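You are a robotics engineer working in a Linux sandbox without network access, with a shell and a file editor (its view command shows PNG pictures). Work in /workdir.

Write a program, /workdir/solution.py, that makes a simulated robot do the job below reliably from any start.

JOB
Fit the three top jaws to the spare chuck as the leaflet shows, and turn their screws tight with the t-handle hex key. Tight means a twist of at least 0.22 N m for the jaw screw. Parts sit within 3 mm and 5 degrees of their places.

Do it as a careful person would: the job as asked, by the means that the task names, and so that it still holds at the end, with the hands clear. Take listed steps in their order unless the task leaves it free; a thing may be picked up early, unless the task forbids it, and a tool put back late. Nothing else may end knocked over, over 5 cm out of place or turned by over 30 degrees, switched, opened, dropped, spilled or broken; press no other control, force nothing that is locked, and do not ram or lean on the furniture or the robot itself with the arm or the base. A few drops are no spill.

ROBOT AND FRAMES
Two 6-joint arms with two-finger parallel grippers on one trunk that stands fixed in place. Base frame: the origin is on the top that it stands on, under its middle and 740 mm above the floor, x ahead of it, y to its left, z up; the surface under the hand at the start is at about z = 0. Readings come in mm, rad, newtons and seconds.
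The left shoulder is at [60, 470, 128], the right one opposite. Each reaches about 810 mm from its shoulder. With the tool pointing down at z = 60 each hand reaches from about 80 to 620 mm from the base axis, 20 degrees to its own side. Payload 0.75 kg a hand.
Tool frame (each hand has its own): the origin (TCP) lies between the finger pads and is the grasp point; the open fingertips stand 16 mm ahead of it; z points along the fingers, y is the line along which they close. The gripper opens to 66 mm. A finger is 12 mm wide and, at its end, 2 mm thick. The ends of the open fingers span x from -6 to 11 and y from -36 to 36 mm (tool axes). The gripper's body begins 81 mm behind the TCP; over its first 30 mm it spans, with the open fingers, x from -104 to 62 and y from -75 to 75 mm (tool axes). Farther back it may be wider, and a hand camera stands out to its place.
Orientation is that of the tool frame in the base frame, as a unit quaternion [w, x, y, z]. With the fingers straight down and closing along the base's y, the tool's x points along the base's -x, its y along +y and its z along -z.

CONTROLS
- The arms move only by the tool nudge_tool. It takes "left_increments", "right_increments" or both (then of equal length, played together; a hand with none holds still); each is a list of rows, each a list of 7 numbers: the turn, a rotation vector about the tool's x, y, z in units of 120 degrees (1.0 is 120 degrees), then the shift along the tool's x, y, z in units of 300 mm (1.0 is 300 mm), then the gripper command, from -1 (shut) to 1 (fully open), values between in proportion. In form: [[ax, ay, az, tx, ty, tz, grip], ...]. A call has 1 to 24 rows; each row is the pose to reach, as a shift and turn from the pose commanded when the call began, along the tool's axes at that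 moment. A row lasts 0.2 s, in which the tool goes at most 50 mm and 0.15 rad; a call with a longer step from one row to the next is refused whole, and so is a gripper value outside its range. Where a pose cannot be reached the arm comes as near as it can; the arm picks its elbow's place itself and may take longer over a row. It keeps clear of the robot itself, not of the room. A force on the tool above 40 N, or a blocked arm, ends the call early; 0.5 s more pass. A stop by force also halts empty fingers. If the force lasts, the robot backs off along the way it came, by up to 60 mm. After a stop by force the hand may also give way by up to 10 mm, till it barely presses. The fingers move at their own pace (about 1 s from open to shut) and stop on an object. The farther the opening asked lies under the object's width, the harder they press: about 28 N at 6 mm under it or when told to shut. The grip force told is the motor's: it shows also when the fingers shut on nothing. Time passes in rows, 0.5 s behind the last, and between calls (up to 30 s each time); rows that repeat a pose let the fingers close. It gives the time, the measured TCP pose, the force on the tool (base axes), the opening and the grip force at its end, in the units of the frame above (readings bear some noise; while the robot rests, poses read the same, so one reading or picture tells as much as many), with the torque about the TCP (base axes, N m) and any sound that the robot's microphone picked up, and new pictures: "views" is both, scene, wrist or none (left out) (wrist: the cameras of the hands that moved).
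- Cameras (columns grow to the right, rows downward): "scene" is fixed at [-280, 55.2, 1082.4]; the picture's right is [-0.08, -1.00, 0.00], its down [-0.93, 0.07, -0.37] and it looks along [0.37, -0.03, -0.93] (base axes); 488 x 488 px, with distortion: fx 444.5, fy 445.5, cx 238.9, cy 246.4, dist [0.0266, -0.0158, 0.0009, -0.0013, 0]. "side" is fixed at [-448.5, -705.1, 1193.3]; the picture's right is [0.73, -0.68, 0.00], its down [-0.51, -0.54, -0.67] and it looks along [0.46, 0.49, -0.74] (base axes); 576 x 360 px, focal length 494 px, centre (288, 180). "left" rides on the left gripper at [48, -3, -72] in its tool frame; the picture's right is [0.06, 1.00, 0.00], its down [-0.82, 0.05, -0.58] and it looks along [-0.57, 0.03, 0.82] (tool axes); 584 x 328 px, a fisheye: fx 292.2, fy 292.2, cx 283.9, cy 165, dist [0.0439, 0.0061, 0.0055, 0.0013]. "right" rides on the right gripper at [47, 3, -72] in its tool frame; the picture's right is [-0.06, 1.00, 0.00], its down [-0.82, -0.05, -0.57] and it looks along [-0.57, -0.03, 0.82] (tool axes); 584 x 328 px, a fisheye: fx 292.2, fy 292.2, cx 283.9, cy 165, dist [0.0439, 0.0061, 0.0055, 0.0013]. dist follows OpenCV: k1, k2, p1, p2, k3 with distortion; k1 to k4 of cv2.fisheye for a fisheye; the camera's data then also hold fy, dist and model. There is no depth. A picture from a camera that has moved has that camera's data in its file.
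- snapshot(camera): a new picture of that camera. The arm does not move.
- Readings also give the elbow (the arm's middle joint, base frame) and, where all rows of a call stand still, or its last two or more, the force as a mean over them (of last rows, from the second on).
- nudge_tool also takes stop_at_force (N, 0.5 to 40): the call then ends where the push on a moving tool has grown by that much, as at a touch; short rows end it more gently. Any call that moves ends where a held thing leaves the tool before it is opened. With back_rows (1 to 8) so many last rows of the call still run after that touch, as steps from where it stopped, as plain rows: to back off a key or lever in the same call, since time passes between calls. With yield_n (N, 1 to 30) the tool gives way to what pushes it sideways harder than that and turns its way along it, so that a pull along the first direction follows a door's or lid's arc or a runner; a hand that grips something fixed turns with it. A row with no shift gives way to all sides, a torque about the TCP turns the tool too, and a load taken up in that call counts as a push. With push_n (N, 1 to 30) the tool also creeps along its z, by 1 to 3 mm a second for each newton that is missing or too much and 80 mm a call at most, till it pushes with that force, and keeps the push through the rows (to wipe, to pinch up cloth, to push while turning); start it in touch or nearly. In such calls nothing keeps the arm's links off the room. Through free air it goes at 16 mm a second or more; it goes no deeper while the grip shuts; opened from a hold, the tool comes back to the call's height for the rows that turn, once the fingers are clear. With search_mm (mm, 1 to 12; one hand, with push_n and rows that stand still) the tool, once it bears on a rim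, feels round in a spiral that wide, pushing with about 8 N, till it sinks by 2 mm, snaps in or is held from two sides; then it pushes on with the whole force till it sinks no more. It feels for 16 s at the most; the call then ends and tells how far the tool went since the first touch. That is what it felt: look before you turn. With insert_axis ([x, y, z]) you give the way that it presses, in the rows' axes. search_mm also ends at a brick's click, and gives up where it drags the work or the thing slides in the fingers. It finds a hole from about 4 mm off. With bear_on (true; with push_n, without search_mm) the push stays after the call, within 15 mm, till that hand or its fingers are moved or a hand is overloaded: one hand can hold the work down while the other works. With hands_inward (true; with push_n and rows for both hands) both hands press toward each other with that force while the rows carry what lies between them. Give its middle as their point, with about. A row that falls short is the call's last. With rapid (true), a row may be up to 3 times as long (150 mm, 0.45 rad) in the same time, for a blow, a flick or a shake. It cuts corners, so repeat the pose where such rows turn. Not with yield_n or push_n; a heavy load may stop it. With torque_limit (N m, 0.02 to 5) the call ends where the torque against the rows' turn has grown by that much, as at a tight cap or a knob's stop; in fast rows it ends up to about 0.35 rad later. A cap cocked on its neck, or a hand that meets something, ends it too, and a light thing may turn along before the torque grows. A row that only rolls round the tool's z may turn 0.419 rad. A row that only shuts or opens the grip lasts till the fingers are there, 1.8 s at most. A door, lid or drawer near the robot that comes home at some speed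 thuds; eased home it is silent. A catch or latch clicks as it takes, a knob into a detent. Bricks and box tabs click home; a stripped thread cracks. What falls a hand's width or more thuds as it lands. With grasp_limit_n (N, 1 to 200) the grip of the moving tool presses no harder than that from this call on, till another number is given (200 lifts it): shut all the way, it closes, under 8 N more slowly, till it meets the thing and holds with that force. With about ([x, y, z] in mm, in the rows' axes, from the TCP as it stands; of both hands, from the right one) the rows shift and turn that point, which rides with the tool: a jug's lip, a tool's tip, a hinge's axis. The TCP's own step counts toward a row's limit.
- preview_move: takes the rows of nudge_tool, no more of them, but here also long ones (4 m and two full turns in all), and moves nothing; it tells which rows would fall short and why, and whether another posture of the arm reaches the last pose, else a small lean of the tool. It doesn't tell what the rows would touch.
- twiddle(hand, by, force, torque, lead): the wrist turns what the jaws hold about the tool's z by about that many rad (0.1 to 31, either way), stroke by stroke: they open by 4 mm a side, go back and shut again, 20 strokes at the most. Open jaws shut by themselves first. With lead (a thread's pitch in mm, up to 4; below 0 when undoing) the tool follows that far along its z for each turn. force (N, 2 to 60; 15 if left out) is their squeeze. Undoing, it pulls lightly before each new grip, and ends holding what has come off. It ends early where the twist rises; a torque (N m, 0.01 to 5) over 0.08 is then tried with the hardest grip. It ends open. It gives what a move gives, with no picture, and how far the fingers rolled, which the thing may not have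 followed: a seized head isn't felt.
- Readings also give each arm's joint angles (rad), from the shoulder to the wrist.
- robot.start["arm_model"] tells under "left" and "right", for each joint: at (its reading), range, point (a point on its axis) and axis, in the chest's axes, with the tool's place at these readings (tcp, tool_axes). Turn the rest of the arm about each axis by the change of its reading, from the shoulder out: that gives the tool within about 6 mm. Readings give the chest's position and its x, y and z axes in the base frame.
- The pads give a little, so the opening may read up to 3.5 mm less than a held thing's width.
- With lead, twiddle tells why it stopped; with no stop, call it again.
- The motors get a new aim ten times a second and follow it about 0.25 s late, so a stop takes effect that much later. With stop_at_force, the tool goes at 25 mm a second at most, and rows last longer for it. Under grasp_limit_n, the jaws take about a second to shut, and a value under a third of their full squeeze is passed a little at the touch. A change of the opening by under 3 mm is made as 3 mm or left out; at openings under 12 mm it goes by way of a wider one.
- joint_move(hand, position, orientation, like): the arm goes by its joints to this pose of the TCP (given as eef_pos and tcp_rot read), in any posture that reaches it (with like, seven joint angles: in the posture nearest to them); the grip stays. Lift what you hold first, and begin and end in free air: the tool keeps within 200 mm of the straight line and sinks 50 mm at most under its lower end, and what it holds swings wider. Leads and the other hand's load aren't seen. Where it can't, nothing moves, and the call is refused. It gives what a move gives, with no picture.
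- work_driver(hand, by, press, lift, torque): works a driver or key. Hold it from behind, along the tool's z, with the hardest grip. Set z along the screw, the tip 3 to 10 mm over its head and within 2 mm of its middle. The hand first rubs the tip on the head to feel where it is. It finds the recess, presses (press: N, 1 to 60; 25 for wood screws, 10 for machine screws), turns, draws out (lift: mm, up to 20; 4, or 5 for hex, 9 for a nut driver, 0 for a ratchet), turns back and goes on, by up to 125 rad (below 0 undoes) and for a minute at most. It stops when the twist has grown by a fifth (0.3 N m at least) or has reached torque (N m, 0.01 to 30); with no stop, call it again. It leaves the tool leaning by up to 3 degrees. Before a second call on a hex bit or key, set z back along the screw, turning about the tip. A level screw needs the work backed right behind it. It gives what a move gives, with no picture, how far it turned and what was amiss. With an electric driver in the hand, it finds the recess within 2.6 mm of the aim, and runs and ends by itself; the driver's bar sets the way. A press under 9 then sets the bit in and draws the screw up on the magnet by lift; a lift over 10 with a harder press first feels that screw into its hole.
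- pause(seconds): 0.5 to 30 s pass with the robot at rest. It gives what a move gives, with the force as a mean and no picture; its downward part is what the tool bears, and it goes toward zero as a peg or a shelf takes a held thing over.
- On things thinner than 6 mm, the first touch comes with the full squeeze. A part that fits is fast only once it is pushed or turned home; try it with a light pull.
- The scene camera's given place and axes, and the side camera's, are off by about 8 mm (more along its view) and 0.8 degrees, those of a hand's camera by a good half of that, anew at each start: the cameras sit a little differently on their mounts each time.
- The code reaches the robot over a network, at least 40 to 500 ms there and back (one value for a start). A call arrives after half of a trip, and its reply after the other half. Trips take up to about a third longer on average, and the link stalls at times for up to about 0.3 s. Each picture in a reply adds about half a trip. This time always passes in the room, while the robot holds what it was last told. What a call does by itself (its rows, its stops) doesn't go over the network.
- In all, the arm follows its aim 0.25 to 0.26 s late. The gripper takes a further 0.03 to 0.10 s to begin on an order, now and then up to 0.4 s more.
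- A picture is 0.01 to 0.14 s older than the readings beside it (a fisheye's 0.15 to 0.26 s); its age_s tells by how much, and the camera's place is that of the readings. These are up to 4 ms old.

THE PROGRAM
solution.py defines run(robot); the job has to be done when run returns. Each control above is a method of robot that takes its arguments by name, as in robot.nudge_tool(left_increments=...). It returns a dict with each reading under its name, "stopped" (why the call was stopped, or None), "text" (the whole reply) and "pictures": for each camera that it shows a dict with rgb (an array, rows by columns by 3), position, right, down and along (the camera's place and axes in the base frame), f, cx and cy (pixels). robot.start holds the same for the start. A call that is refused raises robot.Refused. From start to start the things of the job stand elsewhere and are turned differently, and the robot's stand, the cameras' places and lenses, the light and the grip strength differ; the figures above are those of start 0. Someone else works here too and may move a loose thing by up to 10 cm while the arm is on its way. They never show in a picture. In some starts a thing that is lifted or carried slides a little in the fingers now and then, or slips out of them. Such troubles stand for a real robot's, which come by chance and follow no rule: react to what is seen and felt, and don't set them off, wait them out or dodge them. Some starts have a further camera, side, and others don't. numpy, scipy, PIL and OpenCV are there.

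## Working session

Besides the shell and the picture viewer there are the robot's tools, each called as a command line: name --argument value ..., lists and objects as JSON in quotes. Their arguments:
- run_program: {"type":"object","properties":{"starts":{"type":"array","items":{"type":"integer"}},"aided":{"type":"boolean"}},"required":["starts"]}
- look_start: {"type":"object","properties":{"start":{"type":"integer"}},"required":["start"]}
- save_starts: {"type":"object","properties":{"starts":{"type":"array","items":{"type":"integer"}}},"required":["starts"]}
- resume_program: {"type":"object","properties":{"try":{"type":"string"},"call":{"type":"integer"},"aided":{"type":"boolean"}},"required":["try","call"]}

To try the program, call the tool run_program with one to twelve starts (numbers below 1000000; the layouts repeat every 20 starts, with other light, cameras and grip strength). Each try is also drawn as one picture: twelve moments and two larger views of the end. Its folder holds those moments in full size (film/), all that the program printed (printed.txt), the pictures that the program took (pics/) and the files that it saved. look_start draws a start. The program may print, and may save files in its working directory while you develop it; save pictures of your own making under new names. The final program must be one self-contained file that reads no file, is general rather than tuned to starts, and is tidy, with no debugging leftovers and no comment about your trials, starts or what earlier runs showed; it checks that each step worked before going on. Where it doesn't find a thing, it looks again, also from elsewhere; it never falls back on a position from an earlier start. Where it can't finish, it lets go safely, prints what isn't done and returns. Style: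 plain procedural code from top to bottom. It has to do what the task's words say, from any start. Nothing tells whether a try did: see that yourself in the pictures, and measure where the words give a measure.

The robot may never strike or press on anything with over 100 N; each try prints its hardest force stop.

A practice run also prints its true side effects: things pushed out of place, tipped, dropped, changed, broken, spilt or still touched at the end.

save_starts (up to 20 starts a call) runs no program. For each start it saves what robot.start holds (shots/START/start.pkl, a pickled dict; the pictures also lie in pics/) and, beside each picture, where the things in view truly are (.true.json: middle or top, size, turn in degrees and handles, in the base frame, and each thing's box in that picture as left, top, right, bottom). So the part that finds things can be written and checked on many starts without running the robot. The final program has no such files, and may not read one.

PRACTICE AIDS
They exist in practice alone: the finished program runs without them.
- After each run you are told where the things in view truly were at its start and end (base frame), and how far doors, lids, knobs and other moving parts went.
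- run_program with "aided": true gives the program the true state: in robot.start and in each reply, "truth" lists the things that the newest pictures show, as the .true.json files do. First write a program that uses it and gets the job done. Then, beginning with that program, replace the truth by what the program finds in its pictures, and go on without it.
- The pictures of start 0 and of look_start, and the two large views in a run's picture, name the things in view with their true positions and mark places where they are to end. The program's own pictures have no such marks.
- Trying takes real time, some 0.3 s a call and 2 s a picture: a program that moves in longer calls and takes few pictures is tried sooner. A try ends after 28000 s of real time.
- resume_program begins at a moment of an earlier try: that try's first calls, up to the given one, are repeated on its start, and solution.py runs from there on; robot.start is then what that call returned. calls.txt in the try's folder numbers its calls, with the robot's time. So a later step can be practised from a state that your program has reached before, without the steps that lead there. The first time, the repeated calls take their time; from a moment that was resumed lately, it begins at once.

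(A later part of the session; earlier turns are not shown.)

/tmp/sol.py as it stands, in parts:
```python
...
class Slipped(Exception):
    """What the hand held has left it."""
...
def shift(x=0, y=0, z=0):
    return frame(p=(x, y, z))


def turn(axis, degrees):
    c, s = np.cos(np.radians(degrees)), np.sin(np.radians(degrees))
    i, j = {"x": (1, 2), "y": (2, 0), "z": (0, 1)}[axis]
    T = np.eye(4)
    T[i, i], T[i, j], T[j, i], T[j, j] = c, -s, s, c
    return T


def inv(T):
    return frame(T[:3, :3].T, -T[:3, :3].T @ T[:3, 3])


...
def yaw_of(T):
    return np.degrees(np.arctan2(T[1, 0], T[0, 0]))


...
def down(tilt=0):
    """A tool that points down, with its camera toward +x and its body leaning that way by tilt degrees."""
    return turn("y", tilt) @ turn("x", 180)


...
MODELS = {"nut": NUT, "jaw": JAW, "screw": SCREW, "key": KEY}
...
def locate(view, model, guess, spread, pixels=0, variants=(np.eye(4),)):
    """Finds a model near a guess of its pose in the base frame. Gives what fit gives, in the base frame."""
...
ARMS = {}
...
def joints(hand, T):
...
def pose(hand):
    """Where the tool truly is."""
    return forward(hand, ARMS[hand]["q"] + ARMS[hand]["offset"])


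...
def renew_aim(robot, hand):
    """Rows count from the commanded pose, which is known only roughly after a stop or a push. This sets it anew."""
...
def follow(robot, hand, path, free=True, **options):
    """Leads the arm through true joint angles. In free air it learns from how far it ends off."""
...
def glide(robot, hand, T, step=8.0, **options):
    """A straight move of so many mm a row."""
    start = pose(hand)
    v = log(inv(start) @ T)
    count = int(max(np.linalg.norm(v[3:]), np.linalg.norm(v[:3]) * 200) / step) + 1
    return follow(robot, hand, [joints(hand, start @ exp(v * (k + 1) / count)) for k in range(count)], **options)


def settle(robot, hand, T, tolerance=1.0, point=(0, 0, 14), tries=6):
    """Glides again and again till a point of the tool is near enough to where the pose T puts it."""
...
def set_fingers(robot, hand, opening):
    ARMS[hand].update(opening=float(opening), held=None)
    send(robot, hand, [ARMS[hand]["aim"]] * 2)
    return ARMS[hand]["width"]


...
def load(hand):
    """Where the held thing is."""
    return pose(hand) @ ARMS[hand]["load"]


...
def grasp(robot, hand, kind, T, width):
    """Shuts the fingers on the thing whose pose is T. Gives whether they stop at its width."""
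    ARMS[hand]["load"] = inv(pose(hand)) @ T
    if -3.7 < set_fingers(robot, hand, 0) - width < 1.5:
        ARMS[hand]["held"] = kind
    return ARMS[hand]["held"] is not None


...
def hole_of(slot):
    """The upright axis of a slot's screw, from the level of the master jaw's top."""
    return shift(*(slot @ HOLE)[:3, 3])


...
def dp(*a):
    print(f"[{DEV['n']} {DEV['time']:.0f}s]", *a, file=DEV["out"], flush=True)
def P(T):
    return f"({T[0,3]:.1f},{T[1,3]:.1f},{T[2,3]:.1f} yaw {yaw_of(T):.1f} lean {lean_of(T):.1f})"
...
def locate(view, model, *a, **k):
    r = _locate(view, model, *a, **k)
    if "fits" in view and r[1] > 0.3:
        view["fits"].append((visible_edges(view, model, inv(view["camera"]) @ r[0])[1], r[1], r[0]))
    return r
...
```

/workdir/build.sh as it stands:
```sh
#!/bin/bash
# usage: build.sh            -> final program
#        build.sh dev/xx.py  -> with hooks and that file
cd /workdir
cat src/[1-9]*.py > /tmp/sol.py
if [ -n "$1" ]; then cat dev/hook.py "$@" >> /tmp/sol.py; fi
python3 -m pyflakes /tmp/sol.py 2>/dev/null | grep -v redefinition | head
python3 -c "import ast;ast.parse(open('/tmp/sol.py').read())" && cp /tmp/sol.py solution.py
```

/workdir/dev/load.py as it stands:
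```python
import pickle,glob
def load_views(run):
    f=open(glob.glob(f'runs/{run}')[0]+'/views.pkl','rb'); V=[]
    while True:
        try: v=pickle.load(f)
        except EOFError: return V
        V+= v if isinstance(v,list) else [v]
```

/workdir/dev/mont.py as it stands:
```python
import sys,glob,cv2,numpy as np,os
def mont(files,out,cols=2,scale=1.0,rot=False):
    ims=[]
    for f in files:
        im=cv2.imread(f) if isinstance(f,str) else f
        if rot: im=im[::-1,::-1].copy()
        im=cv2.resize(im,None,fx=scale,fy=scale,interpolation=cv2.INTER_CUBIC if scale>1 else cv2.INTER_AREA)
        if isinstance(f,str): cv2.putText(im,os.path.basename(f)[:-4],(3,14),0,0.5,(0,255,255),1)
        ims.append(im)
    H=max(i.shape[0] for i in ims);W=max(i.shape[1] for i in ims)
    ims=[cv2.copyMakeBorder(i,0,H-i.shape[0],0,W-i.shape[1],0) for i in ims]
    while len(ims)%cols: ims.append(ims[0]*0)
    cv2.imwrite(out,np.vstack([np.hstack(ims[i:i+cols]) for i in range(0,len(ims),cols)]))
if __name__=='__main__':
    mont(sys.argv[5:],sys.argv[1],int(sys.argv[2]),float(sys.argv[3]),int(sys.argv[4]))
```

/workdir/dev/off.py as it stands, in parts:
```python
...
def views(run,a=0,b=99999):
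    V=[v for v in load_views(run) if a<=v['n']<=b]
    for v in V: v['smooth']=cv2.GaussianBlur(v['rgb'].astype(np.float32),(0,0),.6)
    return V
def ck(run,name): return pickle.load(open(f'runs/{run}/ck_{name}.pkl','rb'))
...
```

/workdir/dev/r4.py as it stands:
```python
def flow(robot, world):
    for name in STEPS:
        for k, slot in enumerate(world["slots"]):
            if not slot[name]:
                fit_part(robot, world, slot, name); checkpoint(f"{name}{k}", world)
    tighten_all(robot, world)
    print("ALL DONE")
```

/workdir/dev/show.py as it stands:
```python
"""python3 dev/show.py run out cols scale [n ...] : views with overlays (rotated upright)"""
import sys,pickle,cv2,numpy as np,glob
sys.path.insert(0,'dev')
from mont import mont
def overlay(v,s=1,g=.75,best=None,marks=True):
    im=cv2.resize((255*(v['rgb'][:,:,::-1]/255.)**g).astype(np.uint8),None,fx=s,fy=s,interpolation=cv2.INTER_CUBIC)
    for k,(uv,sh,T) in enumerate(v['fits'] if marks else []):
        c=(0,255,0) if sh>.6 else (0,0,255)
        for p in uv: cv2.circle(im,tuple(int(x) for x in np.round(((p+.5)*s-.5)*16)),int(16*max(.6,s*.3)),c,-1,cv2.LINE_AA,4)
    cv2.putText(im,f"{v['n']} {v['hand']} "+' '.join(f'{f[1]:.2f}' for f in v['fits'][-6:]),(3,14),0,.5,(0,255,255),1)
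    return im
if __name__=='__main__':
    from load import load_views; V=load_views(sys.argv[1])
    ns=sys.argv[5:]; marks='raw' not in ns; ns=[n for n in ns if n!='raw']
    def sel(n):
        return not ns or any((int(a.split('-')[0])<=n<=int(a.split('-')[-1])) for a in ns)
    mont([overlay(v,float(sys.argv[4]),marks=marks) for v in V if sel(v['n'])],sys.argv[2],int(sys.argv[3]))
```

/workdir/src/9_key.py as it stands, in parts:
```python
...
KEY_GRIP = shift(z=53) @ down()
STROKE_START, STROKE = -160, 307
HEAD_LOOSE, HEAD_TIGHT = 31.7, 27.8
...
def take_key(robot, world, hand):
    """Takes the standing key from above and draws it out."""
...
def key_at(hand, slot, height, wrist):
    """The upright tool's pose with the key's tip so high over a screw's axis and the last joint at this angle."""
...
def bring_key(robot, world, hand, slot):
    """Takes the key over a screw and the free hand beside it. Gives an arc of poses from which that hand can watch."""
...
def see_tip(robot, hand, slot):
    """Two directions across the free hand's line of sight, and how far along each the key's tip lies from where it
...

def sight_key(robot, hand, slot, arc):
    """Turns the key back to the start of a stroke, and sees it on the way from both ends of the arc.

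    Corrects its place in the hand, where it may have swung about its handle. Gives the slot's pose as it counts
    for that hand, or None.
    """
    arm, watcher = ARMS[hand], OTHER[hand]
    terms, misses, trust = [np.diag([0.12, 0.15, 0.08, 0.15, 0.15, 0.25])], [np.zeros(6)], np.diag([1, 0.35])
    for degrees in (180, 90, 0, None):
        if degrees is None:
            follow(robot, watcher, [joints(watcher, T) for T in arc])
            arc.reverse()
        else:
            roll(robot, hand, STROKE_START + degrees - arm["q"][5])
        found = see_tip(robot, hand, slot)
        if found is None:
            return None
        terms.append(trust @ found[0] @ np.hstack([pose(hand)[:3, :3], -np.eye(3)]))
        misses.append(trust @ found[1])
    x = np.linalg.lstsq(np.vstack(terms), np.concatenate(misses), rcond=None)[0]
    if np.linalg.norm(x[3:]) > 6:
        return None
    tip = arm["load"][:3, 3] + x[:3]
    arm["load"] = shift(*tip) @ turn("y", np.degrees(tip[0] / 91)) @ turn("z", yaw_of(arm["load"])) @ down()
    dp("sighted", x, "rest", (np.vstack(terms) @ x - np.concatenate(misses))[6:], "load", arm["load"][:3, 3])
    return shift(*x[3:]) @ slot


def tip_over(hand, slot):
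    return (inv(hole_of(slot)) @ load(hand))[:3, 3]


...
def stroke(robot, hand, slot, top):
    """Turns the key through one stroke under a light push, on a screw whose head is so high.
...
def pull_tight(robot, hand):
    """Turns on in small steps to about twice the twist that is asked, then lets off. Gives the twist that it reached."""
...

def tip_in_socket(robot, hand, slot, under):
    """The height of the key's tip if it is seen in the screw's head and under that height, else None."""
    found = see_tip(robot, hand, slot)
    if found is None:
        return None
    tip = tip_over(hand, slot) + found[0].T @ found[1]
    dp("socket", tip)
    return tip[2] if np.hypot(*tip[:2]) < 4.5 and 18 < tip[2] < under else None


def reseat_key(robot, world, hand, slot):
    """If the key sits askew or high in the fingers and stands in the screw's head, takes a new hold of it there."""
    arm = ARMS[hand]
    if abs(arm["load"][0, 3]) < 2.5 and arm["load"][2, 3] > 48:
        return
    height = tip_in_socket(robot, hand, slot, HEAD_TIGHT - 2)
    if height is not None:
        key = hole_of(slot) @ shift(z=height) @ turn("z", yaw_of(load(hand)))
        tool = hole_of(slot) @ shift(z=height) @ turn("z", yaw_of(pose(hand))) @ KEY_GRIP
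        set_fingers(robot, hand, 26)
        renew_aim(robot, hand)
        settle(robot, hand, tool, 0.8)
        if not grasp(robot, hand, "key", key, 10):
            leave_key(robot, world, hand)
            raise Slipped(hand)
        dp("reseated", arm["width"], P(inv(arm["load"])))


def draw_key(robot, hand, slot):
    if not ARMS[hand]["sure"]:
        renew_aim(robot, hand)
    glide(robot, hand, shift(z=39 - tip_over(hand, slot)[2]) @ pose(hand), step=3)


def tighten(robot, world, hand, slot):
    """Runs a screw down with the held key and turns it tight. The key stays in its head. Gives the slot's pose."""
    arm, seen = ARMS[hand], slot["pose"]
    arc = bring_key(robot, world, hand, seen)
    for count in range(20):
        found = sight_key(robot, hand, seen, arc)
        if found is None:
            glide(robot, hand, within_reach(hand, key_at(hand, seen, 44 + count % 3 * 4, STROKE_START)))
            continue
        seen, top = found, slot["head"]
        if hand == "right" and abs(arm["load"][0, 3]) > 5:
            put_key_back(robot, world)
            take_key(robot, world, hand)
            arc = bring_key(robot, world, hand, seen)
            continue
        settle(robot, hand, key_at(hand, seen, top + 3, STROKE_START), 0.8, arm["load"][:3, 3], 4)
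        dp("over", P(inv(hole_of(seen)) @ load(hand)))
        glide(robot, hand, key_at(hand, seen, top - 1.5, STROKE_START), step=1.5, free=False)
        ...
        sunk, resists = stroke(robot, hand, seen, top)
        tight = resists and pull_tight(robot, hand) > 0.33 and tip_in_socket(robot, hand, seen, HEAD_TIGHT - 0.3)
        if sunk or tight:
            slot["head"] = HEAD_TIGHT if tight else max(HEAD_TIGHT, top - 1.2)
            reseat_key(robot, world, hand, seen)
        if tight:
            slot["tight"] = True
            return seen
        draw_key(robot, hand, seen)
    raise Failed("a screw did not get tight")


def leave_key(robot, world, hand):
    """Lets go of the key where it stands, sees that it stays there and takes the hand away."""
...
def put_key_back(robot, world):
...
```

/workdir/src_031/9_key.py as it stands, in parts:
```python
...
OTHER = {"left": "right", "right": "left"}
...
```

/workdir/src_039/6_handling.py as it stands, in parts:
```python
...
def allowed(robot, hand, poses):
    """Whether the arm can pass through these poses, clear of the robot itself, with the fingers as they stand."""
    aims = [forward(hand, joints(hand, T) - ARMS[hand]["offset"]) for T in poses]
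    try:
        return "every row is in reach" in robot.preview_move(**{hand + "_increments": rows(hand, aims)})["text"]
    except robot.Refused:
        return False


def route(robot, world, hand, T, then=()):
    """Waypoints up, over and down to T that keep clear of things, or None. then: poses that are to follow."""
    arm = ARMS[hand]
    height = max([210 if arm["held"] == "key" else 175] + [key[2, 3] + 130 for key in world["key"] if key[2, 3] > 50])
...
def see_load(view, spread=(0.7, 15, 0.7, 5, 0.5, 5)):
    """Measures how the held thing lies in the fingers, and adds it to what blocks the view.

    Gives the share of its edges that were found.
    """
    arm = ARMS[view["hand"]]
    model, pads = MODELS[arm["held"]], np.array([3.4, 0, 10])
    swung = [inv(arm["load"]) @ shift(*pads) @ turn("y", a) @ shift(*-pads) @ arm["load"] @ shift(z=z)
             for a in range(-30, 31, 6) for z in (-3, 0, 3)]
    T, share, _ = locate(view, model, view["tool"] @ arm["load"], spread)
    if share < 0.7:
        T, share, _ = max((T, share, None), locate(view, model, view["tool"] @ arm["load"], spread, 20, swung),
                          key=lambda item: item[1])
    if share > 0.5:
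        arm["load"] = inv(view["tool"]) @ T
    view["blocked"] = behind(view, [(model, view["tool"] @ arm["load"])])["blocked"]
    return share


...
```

```bash
cd /workdir; grep -vE "  tip |miss " runs/040_start86/dev.txt | sed 's/rest \[[^]]*\]//' | cut -c1-130 | head -90; python3 dev/keystat.py runs/040_start86 | head -1
```

```text
[615 924s] arc 75 135
[627 940s] sighted [-5.7  0.6 -1.1  0.6  1.  -0.1]  load [-5.7  0.6 51.9]
[639 960s] arc 75 135
[651 976s] sighted [-0.6 -0.5 -0.2  0.4  0.2 -0. ]  load [-6.3  0.1 51.7]
[663 998s] sighted [-0.2  0.1 -0.2 -0.3  0.1 -0. ]  load [-6.5  0.2 51.5]
[673 1017s] lower (-0.2,0.1,16.7 yaw 0.0 lean 0.2) (1.0,-0.2,0.3 yaw 0.1 lean 0.2)
[674 1020s] home (1.1,-0.6,2.0 yaw 0.0 lean 0.2)
[680 1030s] key 0.92 (185.0,-250.4,9.6 yaw 90.4 lean 0.2)
[689 1039s] key 0.92 (184.9,-249.6,10.0 yaw 90.5 lean 0.5)
[692 1042s] key 0.92 (184.8,-250.0,9.6 yaw 90.5 lean 0.0)
[697 1051s] key held 9.2 (0.4,0.2,52.5 yaw -180.0 lean 179.9)
[706 1068s] arc 75 135
[718 1084s] sighted [-2.2 -0.2  0.9 -0.2 -0.6  0.1]  load [-1.7 -0.5 53.5]
[722 1089s] over (0.0,-0.3,34.0 yaw -128.7 lean 1.0)
[723 1090s] down (0.3,-0.4,30.3 yaw -128.6 lean 1.0) 31.7
[724 1094s]     [0.4 1.8] [ 1.4  0.7 28.4] [0.1, -1.2, 4.7] 0.0 9.2 0.2
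[725 1097s]     [ 2.8 -0.5] [ 1.5  0.3 28.4] [0.1, 0.2, 6.1] 0.03 9.2 0.3
[726 1100s]     [ 1.  -1.1] [ 1.1 -0.4 25.4] [0.2, -0.9, 2.7] 0.01 9.2 0.3
[727 1103s]     [-0.3  0. ] [ 0.  -1.7 22.9] [0.0, -0.7, 5.0] 0.01 9.2 0.2
[741 1125s] sighted [ 0.7  0.7  0.   0.1 -0.7 -0. ]  load [-1.   0.2 53.5]
[743 1128s] over (-0.2,0.4,34.1 yaw -128.4 lean 0.5)
[744 1130s] down (0.1,0.2,29.7 yaw -128.4 lean 0.5) 30.5
[745 1134s]     [-0.5  1.4] [ 0.4 -0.2 26.9] [-1.2, -2.1, 1.5] 0.0 9.2 0.2
[746 1136s]     [ 1.5 -0.3] [ 0.8  0.6 26.8] [0.7, 1.4, 10.1] 0.02 9.0 0.2
[747 1139s]     [ 0.8 -0.3] [ 0.8  0.1 23.6] [-1.0, 0.1, 4.7] 0.09 9.0 0.2
[748 1142s]     [-0.3  0. ] [ 0.6 -0.8 23.3] [-0.2, 0.0, 2.3] 0.03 9.0 0.1
[762 1164s] sighted [ 1.4 -0.3 -0.4  0.   0.8 -0. ]  load [ 0.3 -0.  53.1]
[766 1170s] over (-0.6,0.1,31.6 yaw -128.4 lean 0.2)
[767 1171s] down (0.4,0.6,29.7 yaw -128.5 lean 0.4) 29.3
[768 1175s]     [0.6 0.2] [ 1.6 -1.  26.3] [-0.9, -2.0, -0.2] -0.06 9.0 0.2
[769 1178s]     [ 1.1 -0.9] [-0.  -2.1 26.4] [-1.0, -2.2, 5.4] 0.07 9.0 0.3
[770 1181s]     [-0.  -1.5] [-0.7 -0.3 25.9] [-0.5, 0.5, 13.1] 0.07 9.0 0.1
[771 1184s]     [-0.5 -0.2] [-0.1 -0.5 25.9] [-0.7, -2.5, -2.0] 0.02 8.8 0.2
[785 1206s] sighted [-0.6 -0.1 -0.8 -0.2 -0.4 -0.1]  load [-0.3 -0.1 52.3]
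[787 1209s] over (0.4,0.0,31.0 yaw -128.5 lean 0.3)
[788 1210s] down (0.1,-0.1,27.1 yaw -128.4 lean 0.4) 28.1
[789 1213s]   STOP nudge_tool stopped in row 9 (right hand): the torque grew by the amount asked; the commanded pose is now the me
[789 1213s]     [0.1 0.2] [ 0.4  0.4 25.7] [-0.6, -1.1, -1.5] -0.01 8.8 0.2
[796 1219s] twists [0.02, 0.22, 0.32, 0.41, 0.38, 0.49, 0.48] 8.8
[800 1222s] socket [-0.  -0.  25.9]
[800 1222s] checkpoint tight800
[813 1243s] arc 60 120
[825 1259s] sighted [-0.5 -0.1 -0.6 -0.9 -1.  -0.1]  load [-0.8 -0.2 51.7]
[828 1263s] over (0.4,0.2,35.0 yaw -114.0 lean 0.3)
[829 1265s] down (-0.2,0.1,31.6 yaw -114.3 lean 0.5) 31.7
[830 1269s]     [-0.4  1.1] [ 0.1  0.3 30.1] [-0.4, -4.5, -0.4] 0.02 8.8 0.2
[831 1272s]     [1.1 0.7] [ 0.4  1.1 29.6] [-1.9, -1.2, 2.7] 0.0 8.8 0.4
[832 1275s]     [0.5 0. ] [ 0.7  1.2 29.3] [-0.1, 3.1, 11.5] 0.02 8.8 0.5
[833 1278s]     [0.1 0.8] [ 0.1 -0.3 24.6] [1.0, 1.3, 6.1] 0.02 8.8 0.4
[847 1300s] sighted [ 0.4  0.4 -1.3  0.5  0.  -0.1]  load [-0.4  0.2 50.4]
[851 1305s] over (-0.5,0.2,33.3 yaw -114.1 lean 0.3)
[852 1307s] down (0.3,0.5,29.9 yaw -114.0 lean 0.3) 30.5
[853 1311s]     [-0.1  0.8] [-0.4  0.5 25.6] [1.0, 5.4, 7.9] 0.05 8.8 0.8
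[854 1314s]     [ 0.2 -0. ] [-0.4  1.  25.3] [-1.0, 4.3, 7.7] 0.04 8.8 1.0
[855 1316s]     [ 0.1 -0.2] [-0.5  0.6 25.3] [-0.7, 2.2, 0.9] 0.01 8.8 1.0
[856 1319s]     [-0.6 -0.5] [-0.3  0.2 25.1] [-0.2, 4.5, 2.5] 0.02 8.8 1.2
[870 1342s] sighted [ 0.  -0.2  0.9 -0.1  0.7  0.1]  load [-0.3 -0.  51.4]
[872 1345s] over (0.5,0.5,32.7 yaw -114.1 lean 0.2)
[873 1346s] down (-0.9,0.9,30.3 yaw -114.1 lean 0.2) 29.3
[874 1350s]     [-1.1  1.3] [-1.2  0.6 23.5] [1.2, 3.5, 9.1] 0.04 8.8 0.3
[875 1353s]     [-0.9  0.3] [-1.3  1.1 23. ] [0.0, 3.4, 5.9] 0.08 8.6 0.5
[876 1356s]     [-1.2  0.4] [-0.4  0.6 22.2] [0.5, 3.1, 4.7] 0.06 8.6 0.4
[877 1359s]     [-0.6  0.2] [-0.5 -0.2 22.1] [-0.1, 1.9, 0.8] -0.01 8.6 0.4
[891 1382s] sighted [ 0.3  0.2 -1.  -0.2 -0.7 -0.1]  load [-0.   0.1 50.4]
[894 1386s] over (-0.2,0.4,30.5 yaw -114.0 lean 0.2)
[895 1387s] down (0.6,1.5,30.2 yaw -113.9 lean 0.1) 28.1
[896 1391s]     [0.5 1.5] [ 0.2  2.1 29.3] [1.0, 8.0, 7.8] 0.05 8.6 0.8
[897 1394s]     [0.1 2.2] [ 0.7  0.7 29.4] [0.9, 4.8, 6.9] -0.02 8.6 0.6
[911 1414s] sighted [ 0.2  0.1  1.5 -0.3  0.6  0.2]  load [ 0.2  0.2 51.8]
[913 1417s] over (0.1,0.3,30.9 yaw -113.9 lean 0.4)
[914 1418s] down (-1.5,0.3,26.7 yaw -113.9 lean 0.2) 28.1
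[915 1422s]     [-1.6 -0. ] [-1.3  0.3 23.2] [0.2, 2.0, 5.0] 0.05 8.6 0.3
[916 1425s]     [-1.2  0.4] [-0.9  0.6 22.3] [0.6, 3.2, 5.9] 0.03 8.6 0.2
[917 1428s]     [-0.6  0.7] [-0.7  0.6 21.7] [-1.3, 2.3, 6.8] 0.13 8.6 0.2
[918 1432s]     [-0.3  0.5] [-1.1  0.6 21.2] [0.1, 0.7, 1.1] 0.29 8.6 0.2
[932 1445s] twists [0.3, 0.28, 0.3, 0.29, 0.31, 0.33, 0.34, 0.33, 0.35, 0.36, 0.36, 0.38, 0.41, 0.4] 8.6
[936 1448s] socket [-0.8 -0.2 21.5]
[936 1448s] checkpoint tight936
[945 1464s] key 0.86 (92.0,1.0,101.1 yaw -85.5 lean 0.6)
[955 1480s] key 0.84 (91.6,0.5,101.2 yaw -85.4 lean 0.5)
[958 1483s] key 0.9 (91.5,0.7,101.7 yaw -85.3 lean 0.4)
[965 1494s] key held 9.2 (0.6,0.1,53.2 yaw 179.9 lean 179.7)
[974 1506s] arc 75 135
[986 1522s] sighted [0.8 0.6 1.  0.1 0.2 0.1]  load [ 1.5  0.2 54.2]
[988 1525s] over (0.0,-0.2,32.6 yaw 88.7 lean 1.1)
[989 1527s] down (0.4,-0.8,30.0 yaw 88.3 lean 1.4) 29.3
[990 1531s]     [-0.8  0.6] [-0.7  0.7 27.9] [1.0, -1.9, 3.3] 0.0 9.2 0.4
[991 1534s]     [0.4 2.3] [ 0.   0.7 26.2] [0.2, -0.4, 3.1] 0.06 9.2 0.6
[992 1537s]     [ 0.5 -0.2] [ 1.7 -0.  24.8] [0.5, 0.1, 2.1] 0.02 9.2 0.5
[993 1540s]     [ 0.3 -0.3] [ 1.  -0.8 24.4] [1.1, 0.4, 8.5] 0.03 9.2 0.3
040_start86 [4, 5, 4, 2]  x -6.5..1.5 z 50.4..54.7
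```

resume_program --try "039_start87" --call 818

```text
start 87: the program ran to its end; ended at 1990 s after 638 calls; force stops 0; side effects: none; picture: runs/041_start87/film.png
truly, at the start (base frame, mm): t-nut middle [52.0, 157.0, 9.0], turned -2.0 degrees; top jaw middle [286.0, 192.0, 20.0], turned -22.0 degrees; t-nut middle [176.0, 180.0, 9.0], turned 21.0 degrees; top jaw middle [269.0, 258.0, 20.0], turned -15.0 degrees; t-nut middle [79.0, 340.0, 9.0], turned -22.0 degrees; top jaw middle [131.0, 262.0, 20.0], turned 32.0 degrees; jaw screw middle [50.0, -195.0, 21.0], turned -90.0 degrees; jaw screw middle [50.0, -240.0, 21.0], turned -90.0 degrees; jaw screw middle [50.0, -285.0, 21.0], turned -90.0 degrees; leaflet middle [456.0, -94.0, 133.0], turned -90.0 degrees; t-handle hex key middle [180.0, -250.0, 57.0], turned -90.0 degrees
truly, at the end (base frame, mm): t-nut middle [91.0, 0.0, 72.0], turned 178.0 degrees; top jaw middle [187.0, -46.0, 98.0], turned -60.0 degrees; t-nut middle [195.0, -60.0, 72.0], turned 118.0 degrees; top jaw middle [186.0, 47.0, 98.0], turned 59.0 degrees; t-nut middle [195.0, 61.0, 73.0], turned -122.0 degrees; top jaw middle [106.0, 0.0, 98.0], turned 179.0 degrees; jaw screw middle [195.0, 61.0, 91.0], turned -102.0 degrees; jaw screw middle [91.0, 0.0, 91.0], turned -10.0 degrees; jaw screw middle [195.0, -60.0, 91.0], turned -22.0 degrees; t-handle hex key middle [181.0, -250.0, 57.0], turned -90.0 degrees; leaflet middle [456.0, -94.0, 133.0], turned -90.0 degrees
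DONE
calls 1348 time 1990 cpu 28
```

```bash
cd /workdir; grep -E "sighted|down|reseated|socket|twists|key |home|checkpoint" runs/041_start87/dev.txt | sed 's/rest \[[^]]*\]//' | cut -c1-120 | head -90; python3 dev/keystat.py runs/040_start86 runs/041_start87
```

```text
[736 1054s] sighted [-6.8  0.9 -5.6  0.7 -0.3 -0.6]  load [-6.8  0.9 47.4]
[760 1089s] sighted [-0.2 -1.  -3.8  0.4  0.4 -0.4]  load [-7.  -0.1 43.6]
[772 1109s] sighted [-0.2 -0.2 -0.1 -0.3  0.1 -0. ]  load [-7.2 -0.3 43.5]
[784 1133s] home (0.2,0.2,3.1 yaw 0.4 lean 0.1)
[790 1142s] key 0.92 (179.9,-250.5,8.4 yaw 89.6 lean 0.5)
[799 1151s] key 0.92 (179.2,-250.4,9.3 yaw 89.4 lean 0.5)
[802 1154s] key 0.92 (179.4,-250.7,8.4 yaw 89.5 lean 0.7)
[806 1162s] key held 9.1 (0.5,-0.0,52.7 yaw 179.9 lean 179.9)
[827 1193s] sighted [-2.6 -0.4  2.2 -0.4  0.8  0.2]  load [-2.  -0.4 54.9]
[832 1199s] down (0.1,1.1,31.3 yaw -127.7 lean 1.0) 31.7
[850 1233s] sighted [ 1.5 -0.1 -0.4 -0.1  0.1 -0. ]  load [-0.5 -0.5 54.5]
[855 1240s] down (0.4,0.2,30.2 yaw -127.8 lean 0.3) 30.5
[873 1274s] sighted [ 0.6  0.5 -0.   0.  -0.2  0. ]  load [ 0.2 -0.1 54.5]
[878 1280s] down (0.9,1.1,29.2 yaw -127.8 lean 0.5) 29.3
[893 1302s] twists [0.04, 0.28, 0.31, 0.3, 0.35, 0.39, 0.4, 0.44, 0.47, 0.45, 0.48] 8.9
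[898 1305s] socket [-0.3  0.4 23.1]
[898 1305s] checkpoint tight898
[923 1341s] sighted [-1.4  0.1 -1.6 -0.6 -0.7 -0.2]  load [-1.2  0.  52.9]
[928 1348s] down (1.3,1.2,31.9 yaw -113.4 lean 0.5) 31.7
[944 1374s] sighted [ 0.   0.5 -2.6  0.6 -0.4 -0.3]  load [-1.1  0.5 50.3]
[949 1380s] down (-0.4,1.6,32.7 yaw -113.4 lean 0.5) 31.7
[967 1414s] sighted [ 0.7 -0.4 -3.9 -0.7  0.5 -0.4]  load [-0.4  0.2 46.4]
[970 1419s] down (0.2,1.6,32.0 yaw -113.6 lean 0.2) 30.5
[976 1432s] socket [-1.5  1.8 19.4]
[982 1439s] reseated 8.2 (0.2,-0.4,53.5 yaw 179.9 lean 179.9)
[995 1461s] sighted [ 0.  -0.2 -4.6  0.2  0.3 -0.5]  load [ 0.3  0.2 49. ]
[999 1466s] down (1.3,2.1,31.5 yaw -113.2 lean 0.7) 29.3
[1015 1492s] sighted [-0.3 -0.1 -3.  -0.2  0.1 -0.3]  load [ 0.   0.2 45.9]
[1018 1496s] down (0.0,0.5,28.0 yaw -113.4 lean 0.2) 29.3
[1024 1509s] socket [-2.   1.7 18.4]
[1033 1521s] reseated 8.0 (-1.3,-0.1,52.6 yaw 179.9 lean 179.8)
[1046 1543s] sighted [-0.5 -0.5  2.6  0.1 -0.4  0.3]  load [-1.8 -0.3 55.1]
[1051 1549s] down (0.7,1.9,29.3 yaw -113.4 lean 0.7) 28.1
[1066 1571s] twists [0.03, 0.3, 0.3, 0.35, 0.35, 0.41, 0.43, 0.44, 0.46, 0.53, 0.51] 8.5
[1070 1574s] socket [-1.3 -1.1 20.1]
[1070 1574s] checkpoint tight1070
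[1079 1588s] key 0.92 (87.9,-0.1,101.2 yaw -70.6 lean 0.3)
[1089 1603s] key 0.63 (88.4,-0.3,97.1 yaw -71.0 lean 0.3)
[1092 1606s] key 0.86 (88.5,-0.4,100.4 yaw -70.7 lean 0.6)
[1101 1618s] key held 8.9 (0.4,0.0,52.8 yaw 180.0 lean 179.6)
[1122 1646s] sighted [-0.1 -0.3 -1.5  0.2  0.1 -0.2]  load [ 0.5 -0.1 51.3]
[1125 1650s] down (0.3,0.2,28.8 yaw 87.8 lean 0.3) 29.3
[1143 1684s] sighted [ 0.3  0.1 -2.1  0.2 -0.7 -0.2]  load [ 0.8  0.  49.2]
[1148 1690s] down (0.2,-0.4,28.6 yaw 88.1 lean 1.0) 28.1
[1166 1724s] sighted [ 0.2 -0.   0.1  0.1 -0.2  0. ]  load [ 0.9 -0.  49.2]
[1171 1730s] down (0.6,-0.3,28.3 yaw 87.8 lean 0.8) 27.8
[1189 1764s] sighted [-0.4 -0.2 -2.5  0.2  0.1 -0.3]  load [ 0.5 -0.3 46.7]
[1191 1768s] down (0.1,-1.1,26.7 yaw 87.9 lean 0.5) 27.8
[1207 1791s] twists [0.16, 0.39, 0.36, 0.38, 0.39, 0.41, 0.42, 0.45, 0.44, 0.46, 0.47, 0.47] 8.0
[1211 1794s] socket [-0.2  2.1 21.8]
[1213 1796s] socket [-0.2  2.1 21.8]
[1218 1802s] reseated 8.7 (0.0,-0.3,52.7 yaw 180.0 lean 179.9)
[1218 1802s] checkpoint tight1218
[1242 1837s] sighted [ 4.7  1.8  6.3 -0.4  0.7  0.6]  load [ 4.8  2.2 59. ]
[1247 1843s] down (0.1,-0.6,27.7 yaw 73.7 lean 3.2) 27.8
[1252 1849s] twists [0.04, 0.44, 0.57, 0.62] 10.7
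[1257 1852s] socket [-0.9 -1.7 24.1]
[1259 1854s] socket [-0.9 -1.5 24.2]
[1263 1859s] reseated 9.7 (0.3,-0.2,53.6 yaw 179.9 lean 179.8)
[1263 1859s] checkpoint tight1263
[1272 1875s] key 0.9 (85.8,-2.3,102.3 yaw 49.4 lean 3.6)
[1280 1888s] key 0.86 (87.3,-0.7,102.8 yaw 49.5 lean 5.1)
[1283 1891s] key 0.89 (87.2,-0.7,102.4 yaw 49.6 lean 5.2)
[1292 1903s] key held 9.3 (-0.1,-0.8,53.5 yaw 180.0 lean 179.8)
[1313 1931s] sighted [-1.2 -0.2  1.6 -0.5 -0.3  0.1]  load [-1.6  0.6 55. ]
[1325 1952s] sighted [-0.  -0.1  0.2  0.1  0.1  0. ]  load [-1.6  0.5 55.2]
[1338 1976s] home (1.1,-0.7,1.7 yaw -0.2 lean 0.0)
[1344 1985s] key 0.92 (180.2,-250.0,8.1 yaw 89.5 lean 0.3)
040_start86 [4, 5, 4, 2]  x -6.5..1.5 z 50.4..54.7
041_start87 [3, 6, 4, 1]  x -7.2..4.8 z 43.5..59.0
0 0.7 13 1.0
0.7 1.2 6 1.0
1.2 1.7 6 0.83
1.7 2.2 2 0.5
2.2 2.8 1 0.0
2.8 3.5 0 
3.5 9 0 
drift mean [ 0.23  0.53 -2.88] sd [0.68 0.89 1.16]
quarter of drop Counter({0: 18, 2: 4, 9: 3, 1: 2, 3: 1})
```

```bash
cd /workdir; python3 - <<'E'
s=open('src/9_key.py').read()
def rep(a,b):
    global s
    assert s.count(a)==1,(s.count(a),a)
    s=s.replace(a,b)
rep('''def sight_key(robot, hand, slot, arc):''','''def change_view(robot, watcher, arc):
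    """Takes the watching hand to the other end of its arc."""
    follow(robot, watcher, [joints(watcher, T) for T in arc])
    arc.reverse()


def sight_key(robot, hand, slot, arc):''')
rep('''    arm, watcher = ARMS[hand], OTHER[hand]
    terms,''','''    arm = ARMS[hand]
    terms,''')
rep('''            follow(robot, watcher, [joints(watcher, T) for T in arc])
            arc.reverse()
        else:''','''            change_view(robot, OTHER[hand], arc)
        else:''')
a=s.index('def tip_in_socket('); b=s.index('def draw_key')
s=s[:a]+'''def tip_height(robot, hand, slot, arc):
    """How high the key's tip stands on the screw's axis, as seen from both ends of the arc. Infinite if it is not there."""
    first = see_tip(robot, hand, slot)
    change_view(robot, OTHER[hand], arc)
    second = see_tip(robot, hand, slot)
    if first is None or second is None:
        return np.inf
    miss = np.linalg.lstsq(np.vstack([first[0], second[0]]), np.r_[first[1], second[1]], rcond=None)[0]
    tip = tip_over(hand, slot) + miss
    dp("socket", tip, miss)
    return tip[2] if np.hypot(*tip[:2]) < 4.5 and tip[2] > 17 else np.inf


def reseat_key(robot, world, hand, tip):
    """Takes a new hold of the key, which stands in a screw's head with its tip at this place."""
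    key, tool = tip @ turn("z", yaw_of(load(hand))), tip @ turn("z", yaw_of(pose(hand))) @ KEY_GRIP
    set_fingers(robot, hand, 26)
    renew_aim(robot, hand)
    settle(robot, hand, tool, 0.8)
    if not grasp(robot, hand, "key", key, 10):
        leave_key(robot, world, hand)
        raise Slipped(hand)
    dp("reseated", ARMS[hand]["width"], P(inv(ARMS[hand]["load"])))


'''+s[b:]
a=s.index('        seen, top = found, slot["head"]'); b=s.index('        draw_key(robot, hand, seen)\n    raise')
s=s[:a]+'''        seen, (askew, _, length) = found, np.abs(arm["load"][:3, 3])
        if hand == "right" and askew > 5:
            put_key_back(robot, world)
            take_key(robot, world, hand)
            arc = bring_key(robot, world, hand, seen)
            continue
        settle(robot, hand, key_at(hand, seen, slot["head"] + 3, STROKE_START), 0.8, arm["load"][:3, 3], 4)
        dp("over", P(inv(hole_of(seen)) @ load(hand)))
        glide(robot, hand, key_at(hand, seen, slot["head"] - 1.5, STROKE_START), step=1.5, free=False)
        dp("down", P(inv(hole_of(seen)) @ load(hand)), slot["head"])
        top = np.clip(tip_over(hand, seen)[2], slot["head"], HEAD_LOOSE)
        sunk, resists = stroke(robot, hand, seen, top)
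        slot["head"] = max(HEAD_TIGHT, top - 1.2 * sunk)
        firm = resists and pull_tight(robot, hand) > 0.33
        badly_held = askew > 3 or length < 43
        height = tip_height(robot, hand, seen, arc) if firm or (sunk and badly_held) else np.inf
        if badly_held and height < HEAD_TIGHT - 2.5:
            reseat_key(robot, world, hand, hole_of(seen) @ shift(z=height))
        if firm and height < HEAD_TIGHT:
            slot.update(tight=True, head=HEAD_TIGHT)
            return seen
'''+s[b:]
open('src/9_key.py','w').write(s)
E
./build.sh dev/r4.py; sed -n '/^def tighten(/,/^def leave_key/p' src/9_key.py
```

```text
def tighten(robot, world, hand, slot):
    """Runs a screw down with the held key and turns it tight. The key stays in its head. Gives the slot's pose."""
    arm, seen = ARMS[hand], slot["pose"]
    arc = bring_key(robot, world, hand, seen)
    for count in range(20):
        found = sight_key(robot, hand, seen, arc)
        if found is None:
            glide(robot, hand, within_reach(hand, key_at(hand, seen, 44 + count % 3 * 4, STROKE_START)))
            continue
        seen, (askew, _, length) = found, np.abs(arm["load"][:3, 3])
        if hand == "right" and askew > 5:
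            put_key_back(robot, world)
            take_key(robot, world, hand)
            arc = bring_key(robot, world, hand, seen)
            continue
        settle(robot, hand, key_at(hand, seen, slot["head"] + 3, STROKE_START), 0.8, arm["load"][:3, 3], 4)
        dp("over", P(inv(hole_of(seen)) @ load(hand)))
        glide(robot, hand, key_at(hand, seen, slot["head"] - 1.5, STROKE_START), step=1.5, free=False)
        dp("down", P(inv(hole_of(seen)) @ load(hand)), slot["head"])
        top = np.clip(tip_over(hand, seen)[2], slot["head"], HEAD_LOOSE)
        sunk, resists = stroke(robot, hand, seen, top)
        slot["head"] = max(HEAD_TIGHT, top - 1.2 * sunk)
        firm = resists and pull_tight(robot, hand) > 0.33
        badly_held = askew > 3 or length < 43
        height = tip_height(robot, hand, seen, arc) if firm or (sunk and badly_held) else np.inf
        if badly_held and height < HEAD_TIGHT - 2.5:
            reseat_key(robot, world, hand, hole_of(seen) @ shift(z=height))
        if firm and height < HEAD_TIGHT:
            slot.update(tight=True, head=HEAD_TIGHT)
            return seen
        draw_key(robot, hand, seen)
    raise Failed("a screw did not get tight")


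def leave_key(robot, world, hand):
```

run_program --starts '[87]'

```text
start 87: the program ran to its end; ended at 1868 s after 1368 calls; force stops 1, the hardest at 44 N; side effects: none; picture: runs/042_start87/film.png
truly, at the start (base frame, mm): t-nut middle [52.0, 157.0, 9.0], turned -2.0 degrees; top jaw middle [286.0, 192.0, 20.0], turned -22.0 degrees; t-nut middle [176.0, 180.0, 9.0], turned 21.0 degrees; top jaw middle [269.0, 258.0, 20.0], turned -15.0 degrees; t-nut middle [79.0, 340.0, 9.0], turned -22.0 degrees; top jaw middle [131.0, 262.0, 20.0], turned 32.0 degrees; jaw screw middle [50.0, -195.0, 21.0], turned -90.0 degrees; jaw screw middle [50.0, -240.0, 21.0], turned -90.0 degrees; jaw screw middle [50.0, -285.0, 21.0], turned -90.0 degrees; leaflet middle [456.0, -94.0, 133.0], turned -90.0 degrees; t-handle hex key middle [180.0, -250.0, 57.0], turned -90.0 degrees
truly, at the end (base frame, mm): t-nut middle [90.0, 0.0, 73.0], turned 178.0 degrees; top jaw middle [187.0, -47.0, 98.0], turned -60.0 degrees; t-nut middle [195.0, -60.0, 72.0], turned 118.0 degrees; top jaw middle [187.0, 47.0, 98.0], turned 59.0 degrees; t-nut middle [195.0, 61.0, 72.0], turned -122.0 degrees; top jaw middle [106.0, 0.0, 98.0], turned 180.0 degrees; jaw screw middle [90.0, 0.0, 91.0], turned -101.0 degrees; jaw screw middle [195.0, 61.0, 91.0], turned -2.0 degrees; jaw screw middle [195.0, -60.0, 91.0], turned -21.0 degrees; t-handle hex key middle [182.0, -249.0, 57.0], turned -90.0 degrees; leaflet middle [456.0, -94.0, 133.0], turned -90.0 degrees
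All three jaws are fitted and tight, and the key is back in its holder.
calls 1368 time 1868 cpu 75
```

```bash
cd /workdir; grep -n "STOP" runs/042_start87/dev.txt | cut -c1-220; grep -B14 -A8 -m1 "STOP.*force" runs/042_start87/dev.txt | cut -c1-170; grep -E "socket|reseated" runs/042_start87/dev.txt; python3 dev/keystat.py runs/042_start87 | head -1
```

```text
83:[451 577s]   STOP nudge_tool stopped in row 9 (left hand): the force on the tool passed its limit at 44 N (the readings are from after the stop); the commanded pose is now the measured one
256:[931 1195s]   STOP nudge_tool stopped in row 13 (right hand): the torque grew by the amount asked; the commanded pose is now the measured one
325:[1051 1389s]   STOP nudge_tool stopped in row 9 (right hand): the torque grew by the amount asked; the commanded pose is now the measured one
423:[1221 1662s]   STOP nudge_tool stopped in row 5 (left hand): the torque grew by the amount asked; the commanded pose is now the measured one
444:[1271 1726s]   STOP nudge_tool stopped in row 14 (left hand): the torque grew by the amount asked; the commanded pose is now the measured one
[380 487s] pick [(29.8, '(0.0,-0.1,23.2 yaw 179.9 lean 169.5)')]
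[387 500s] jaw at (1.5,-0.1,44.9 yaw -0.1 lean 1.7) (158.5,0.6,78.5 yaw -179.8 lean 0.3) (-0.3,-0.1,26.6 yaw 179.8 lean 171.1)
[390 504s] jaw at (-0.6,0.8,13.2 yaw -0.1 lean 0.2) (158.4,0.5,78.6 yaw -179.8 lean 0.3) (-0.2,-0.0,26.5 yaw 180.0 lean 171.1)
[393 506s] jaw at (0.3,0.8,6.3 yaw -0.1 lean 0.2) (158.5,0.5,78.7 yaw -179.7 lean 0.3) (-0.2,-0.0,26.5 yaw -180.0 lean 171.1)
[398 512s] lower (-1.5,0.9,5.5 yaw 0.2 lean 0.3) (-1.3,0.9,2.9 yaw 0.2 lean 0.4)
[406 521s] lower (-0.2,0.1,4.6 yaw 0.1 lean 0.1) (-0.1,0.6,0.2 yaw 0.1 lean 0.3)
[408 522s] jaw pressed (-0.2,0.7,0.2 yaw 0.2 lean 0.6)
[412 528s] jaw sits 0.81 (-0.5,0.6,0.4 yaw 0.2 lean 0.5)
[413 529s] checkpoint jaw0
[421 529s] choose_grip ('(287.7,190.6,0.2 yaw -21.9 lean 0.0)', 10, 158, 29.8)
[433 547s]   close (-0.2,0.1,0.4 yaw -0.1 lean 0.0)
[439 553s]   slid [-0.1  0.  -0.8] 0
[439 553s] pick [(29.8, '(-0.4,-0.1,22.5 yaw -180.0 lean 169.6)')]
[450 574s] put down (159.7,229.9,0.3 yaw -0.1 lean 0.5) 10 0.0
[451 577s]   STOP nudge_tool stopped in row 9 (left hand): the force on the tool passed its limit at 44 N (the readings are from after the stop); the commanded pose is no
[460 590s] survey {'nut': [], 'jaw': [(161, 226, 0, 0), (269, 258, 2, 0)]}
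[469 592s] choose_grip ('(160.6,225.6,0.4 yaw 0.1 lean 0.0)', 10, -180, 29.8)
[481 609s]   close (-0.1,0.2,0.2 yaw 0.2 lean 0.0)
[487 615s]   slid [ 0.1  0.1 -0.2] 1
[487 615s] pick [(29.8, '(-0.4,-0.1,23.2 yaw 180.0 lean 169.4)')]
[493 625s] jaw at (0.2,1.4,41.3 yaw -0.1 lean 2.9) (157.7,0.3,78.7 yaw -60.0 lean 0.4) (0.2,-0.1,27.9 yaw 179.8 lean 171.9)
[496 628s] jaw at (0.6,-0.3,15.2 yaw -0.2 lean 0.3) (157.6,0.1,79.0 yaw -59.8 lean 0.3) (0.2,-0.1,27.9 yaw 179.9 lean 171.8)
[499 631s] jaw at (1.7,-1.0,8.6 yaw 0.1 lean 0.6) (157.6,0.0,78.8 yaw -59.9 lean 0.3) (0.2,-0.1,27.9 yaw 179.9 lean 171.9)
[952 1214s] socket [ 0.  -0.6 25.6] [-0.2 -0.   1.4]
[1063 1401s] socket [-1.  -0.  22.2] [ 0.4 -0.1 -0.5]
[1240 1679s] socket [ 1.1  1.6 24. ] [ 0.3  0.3 -1.2]
[1282 1737s] socket [-1.6 -0.1 25.2] [-0.7 -0.2 -1.2]
042_start87 [7, 4, 6, 1]  x -2.2..0.6 z 43.2..56.6
```

```bash
cd /workdir; cat dev/lg.py; python3 dev/lg.py 042_start87 left 438 456 | cut -c1-230
```

```text
import pickle,sys,glob,numpy as np
L=pickle.load(open(glob.glob('runs/'+sys.argv[1])[0]+'/log.pkl','rb')); h=sys.argv[2]; a,b=int(sys.argv[3]),int(sys.argv[4])
for n,name,k,r in L:
    if a<=n<=b:
        if 'time' not in r: print(n,name,r['text'][:150] if name!='snapshot' else ''); continue
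        rows=k.get(h+'_increments',[])
        extra=[l for l in r['text'].split('\n') if not l.startswith(('time','left_','right_','chest','left joints','right joints'))]
        print(n,name[:5],len(rows),{x:y for x,y in k.items() if 'incr' not in x and x!='seconds'} or '',r['time'],r[h+'_eef_pos'],'F',r[h+'_contact_force'],'w',r[h+'_width'],r[h+'_grip_force'],*extra)
438 pause 0  553.4 [284.5, 196.8, 32.8] F [-0.2, -0.4, -4.8] w 29.8 27.2
439 snapshot 
440 preview_move every row is in reach
441 nudge 11  556.6 [282.9, 197.5, 173.9] F [0.1, -0.3, -4.4] w 29.3 27.4
442 nudge 14  560.0 [186.1, -41.0, 174.6] F [-1.3, 7.3, -3.6] w 29.3 26.9
443 nudge 4  561.5 [186.6, -44.3, 151.2] F [-0.3, -1.3, 1.4] w 29.3 27.2
444 pause 0  562.6 [186.5, -44.0, 149.2] F [-0.5, -1.4, 0.4] w 29.3 26.4
445 snapshot 
446 preview_move every row is in reach
447 preview_move every row is in reach
448 nudge 3  567.0 [186.9, -43.9, 173.3] F [-1.8, 5.0, -3.0] w 29.3 27.5
449 nudge 18  571.2 [159.4, 231.2, 175.2] F [1.3, -4.9, 0.3] w 29.3 27.9
450 nudge 13  574.4 [160.5, 230.6, 49.2] F [-2.1, 6.2, 20.4] w 29.7 26.7
451 nudge 11  576.7 [162.1, 228.1, 44.9] F [-1.5, 1.5, 8.3] w 29.3 27.2 stops so far: 1, the hardest at 44 N stopped in row 9 (left hand): the force on the tool passed its limit at 44 N (the readings are from after the stop); the 
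452 nudge 2  578.4 [162.0, 228.0, 45.1] F [-0.6, -0.6, -0.2] w 45.3 0.0 stops so far: 1, the hardest at 44 N
453 nudge 6  580.2 [150.5, 230.4, 76.5] F [0.2, -1.4, -3.5] w 45.3 0.0 stops so far: 1, the hardest at 44 N
454 preview_move every row is in reach
455 nudge 8  582.6 [149.0, 229.1, 175.0] F [-0.7, -0.4, -3.4] w 66.0 0.0 stops so far: 1, the hardest at 44 N
456 joint 0 {'hand': 'left', 'position': [149.42239011718274, 228.18679292327013, 179.43993448225936], 'orientation': [0.08038187314920794, -0.0014960931887384795, 0.9967147915455807, -0.00980512562106029]} 583.4 [149.1, 228.9, 17
```

```bash
cd /workdir; python3 dev/show.py 042_start87 v/a.png 2 1.0 439-460
```

```text
(no output)
```

View /workdir/v/a.png

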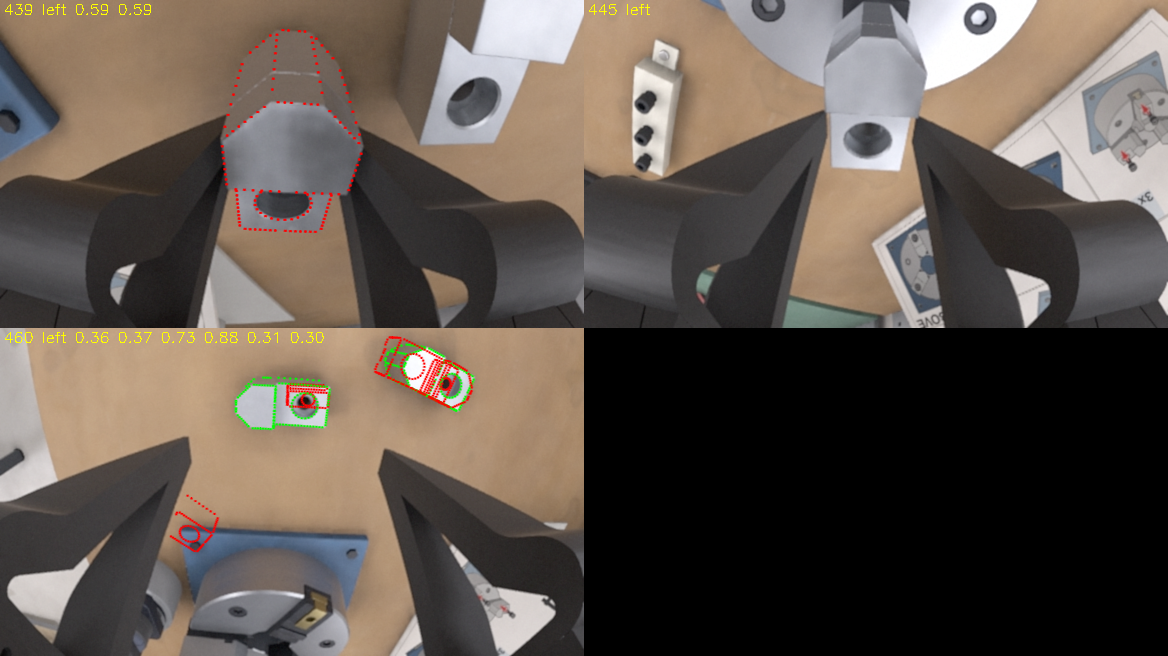

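```bash
cd /workdir; python3 - <<'E'
s=open('src/6_handling.py').read()
a=s.index('    model, pads = MODELS[arm["held"]], np.array([3.4, 0, 10])'); b=s.index('    if share > 0.5:\n        arm["load"] = inv(view["tool"]) @ T')
s=s[:a]+'''    model, pads, guess = MODELS[arm["held"]], np.array([3.4, 0, 10]), view["tool"] @ arm["load"]
    T, share, _ = locate(view, model, guess, spread)
    for enough, slides in ((0.7, (-3, 0, 3)), (0.5, (-7, -12, -17, -22))):
        if share < enough:
            moved = [inv(arm["load"]) @ shift(*pads) @ turn("y", a) @ shift(*-pads) @ arm["load"] @ shift(z=z)
                     for a in range(-30, 31, 6) for z in slides]
            T, share, _ = max((T, share, None), locate(view, model, guess, spread, 20, moved), key=lambda item: item[1])
'''+s[b:]
s=s.replace('    return False\n\n\n\n\n# ----','    return False\n\n\n# ----')
open('src/6_handling.py','w').write(s)
E
cat > dev/t4.py <<'E'
exec(open('dev/off.py').read())
n,arms,world=ck('042_start87','jaw0'); ARMS.update(arms)
v=views('042_start87',445,445)[0]
ARMS['left'].update(held='jaw',load=inv(shift(-0.4,-0.1,22.5)@turn('z',180)@down(10.4)))
print(see_load(v),P(inv(ARMS['left']['load'])))
E
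python3 dev/t4.py
```

```text
0.4277176856994629 (-0.4,-0.1,22.5 yaw 180.0 lean 169.6)
```

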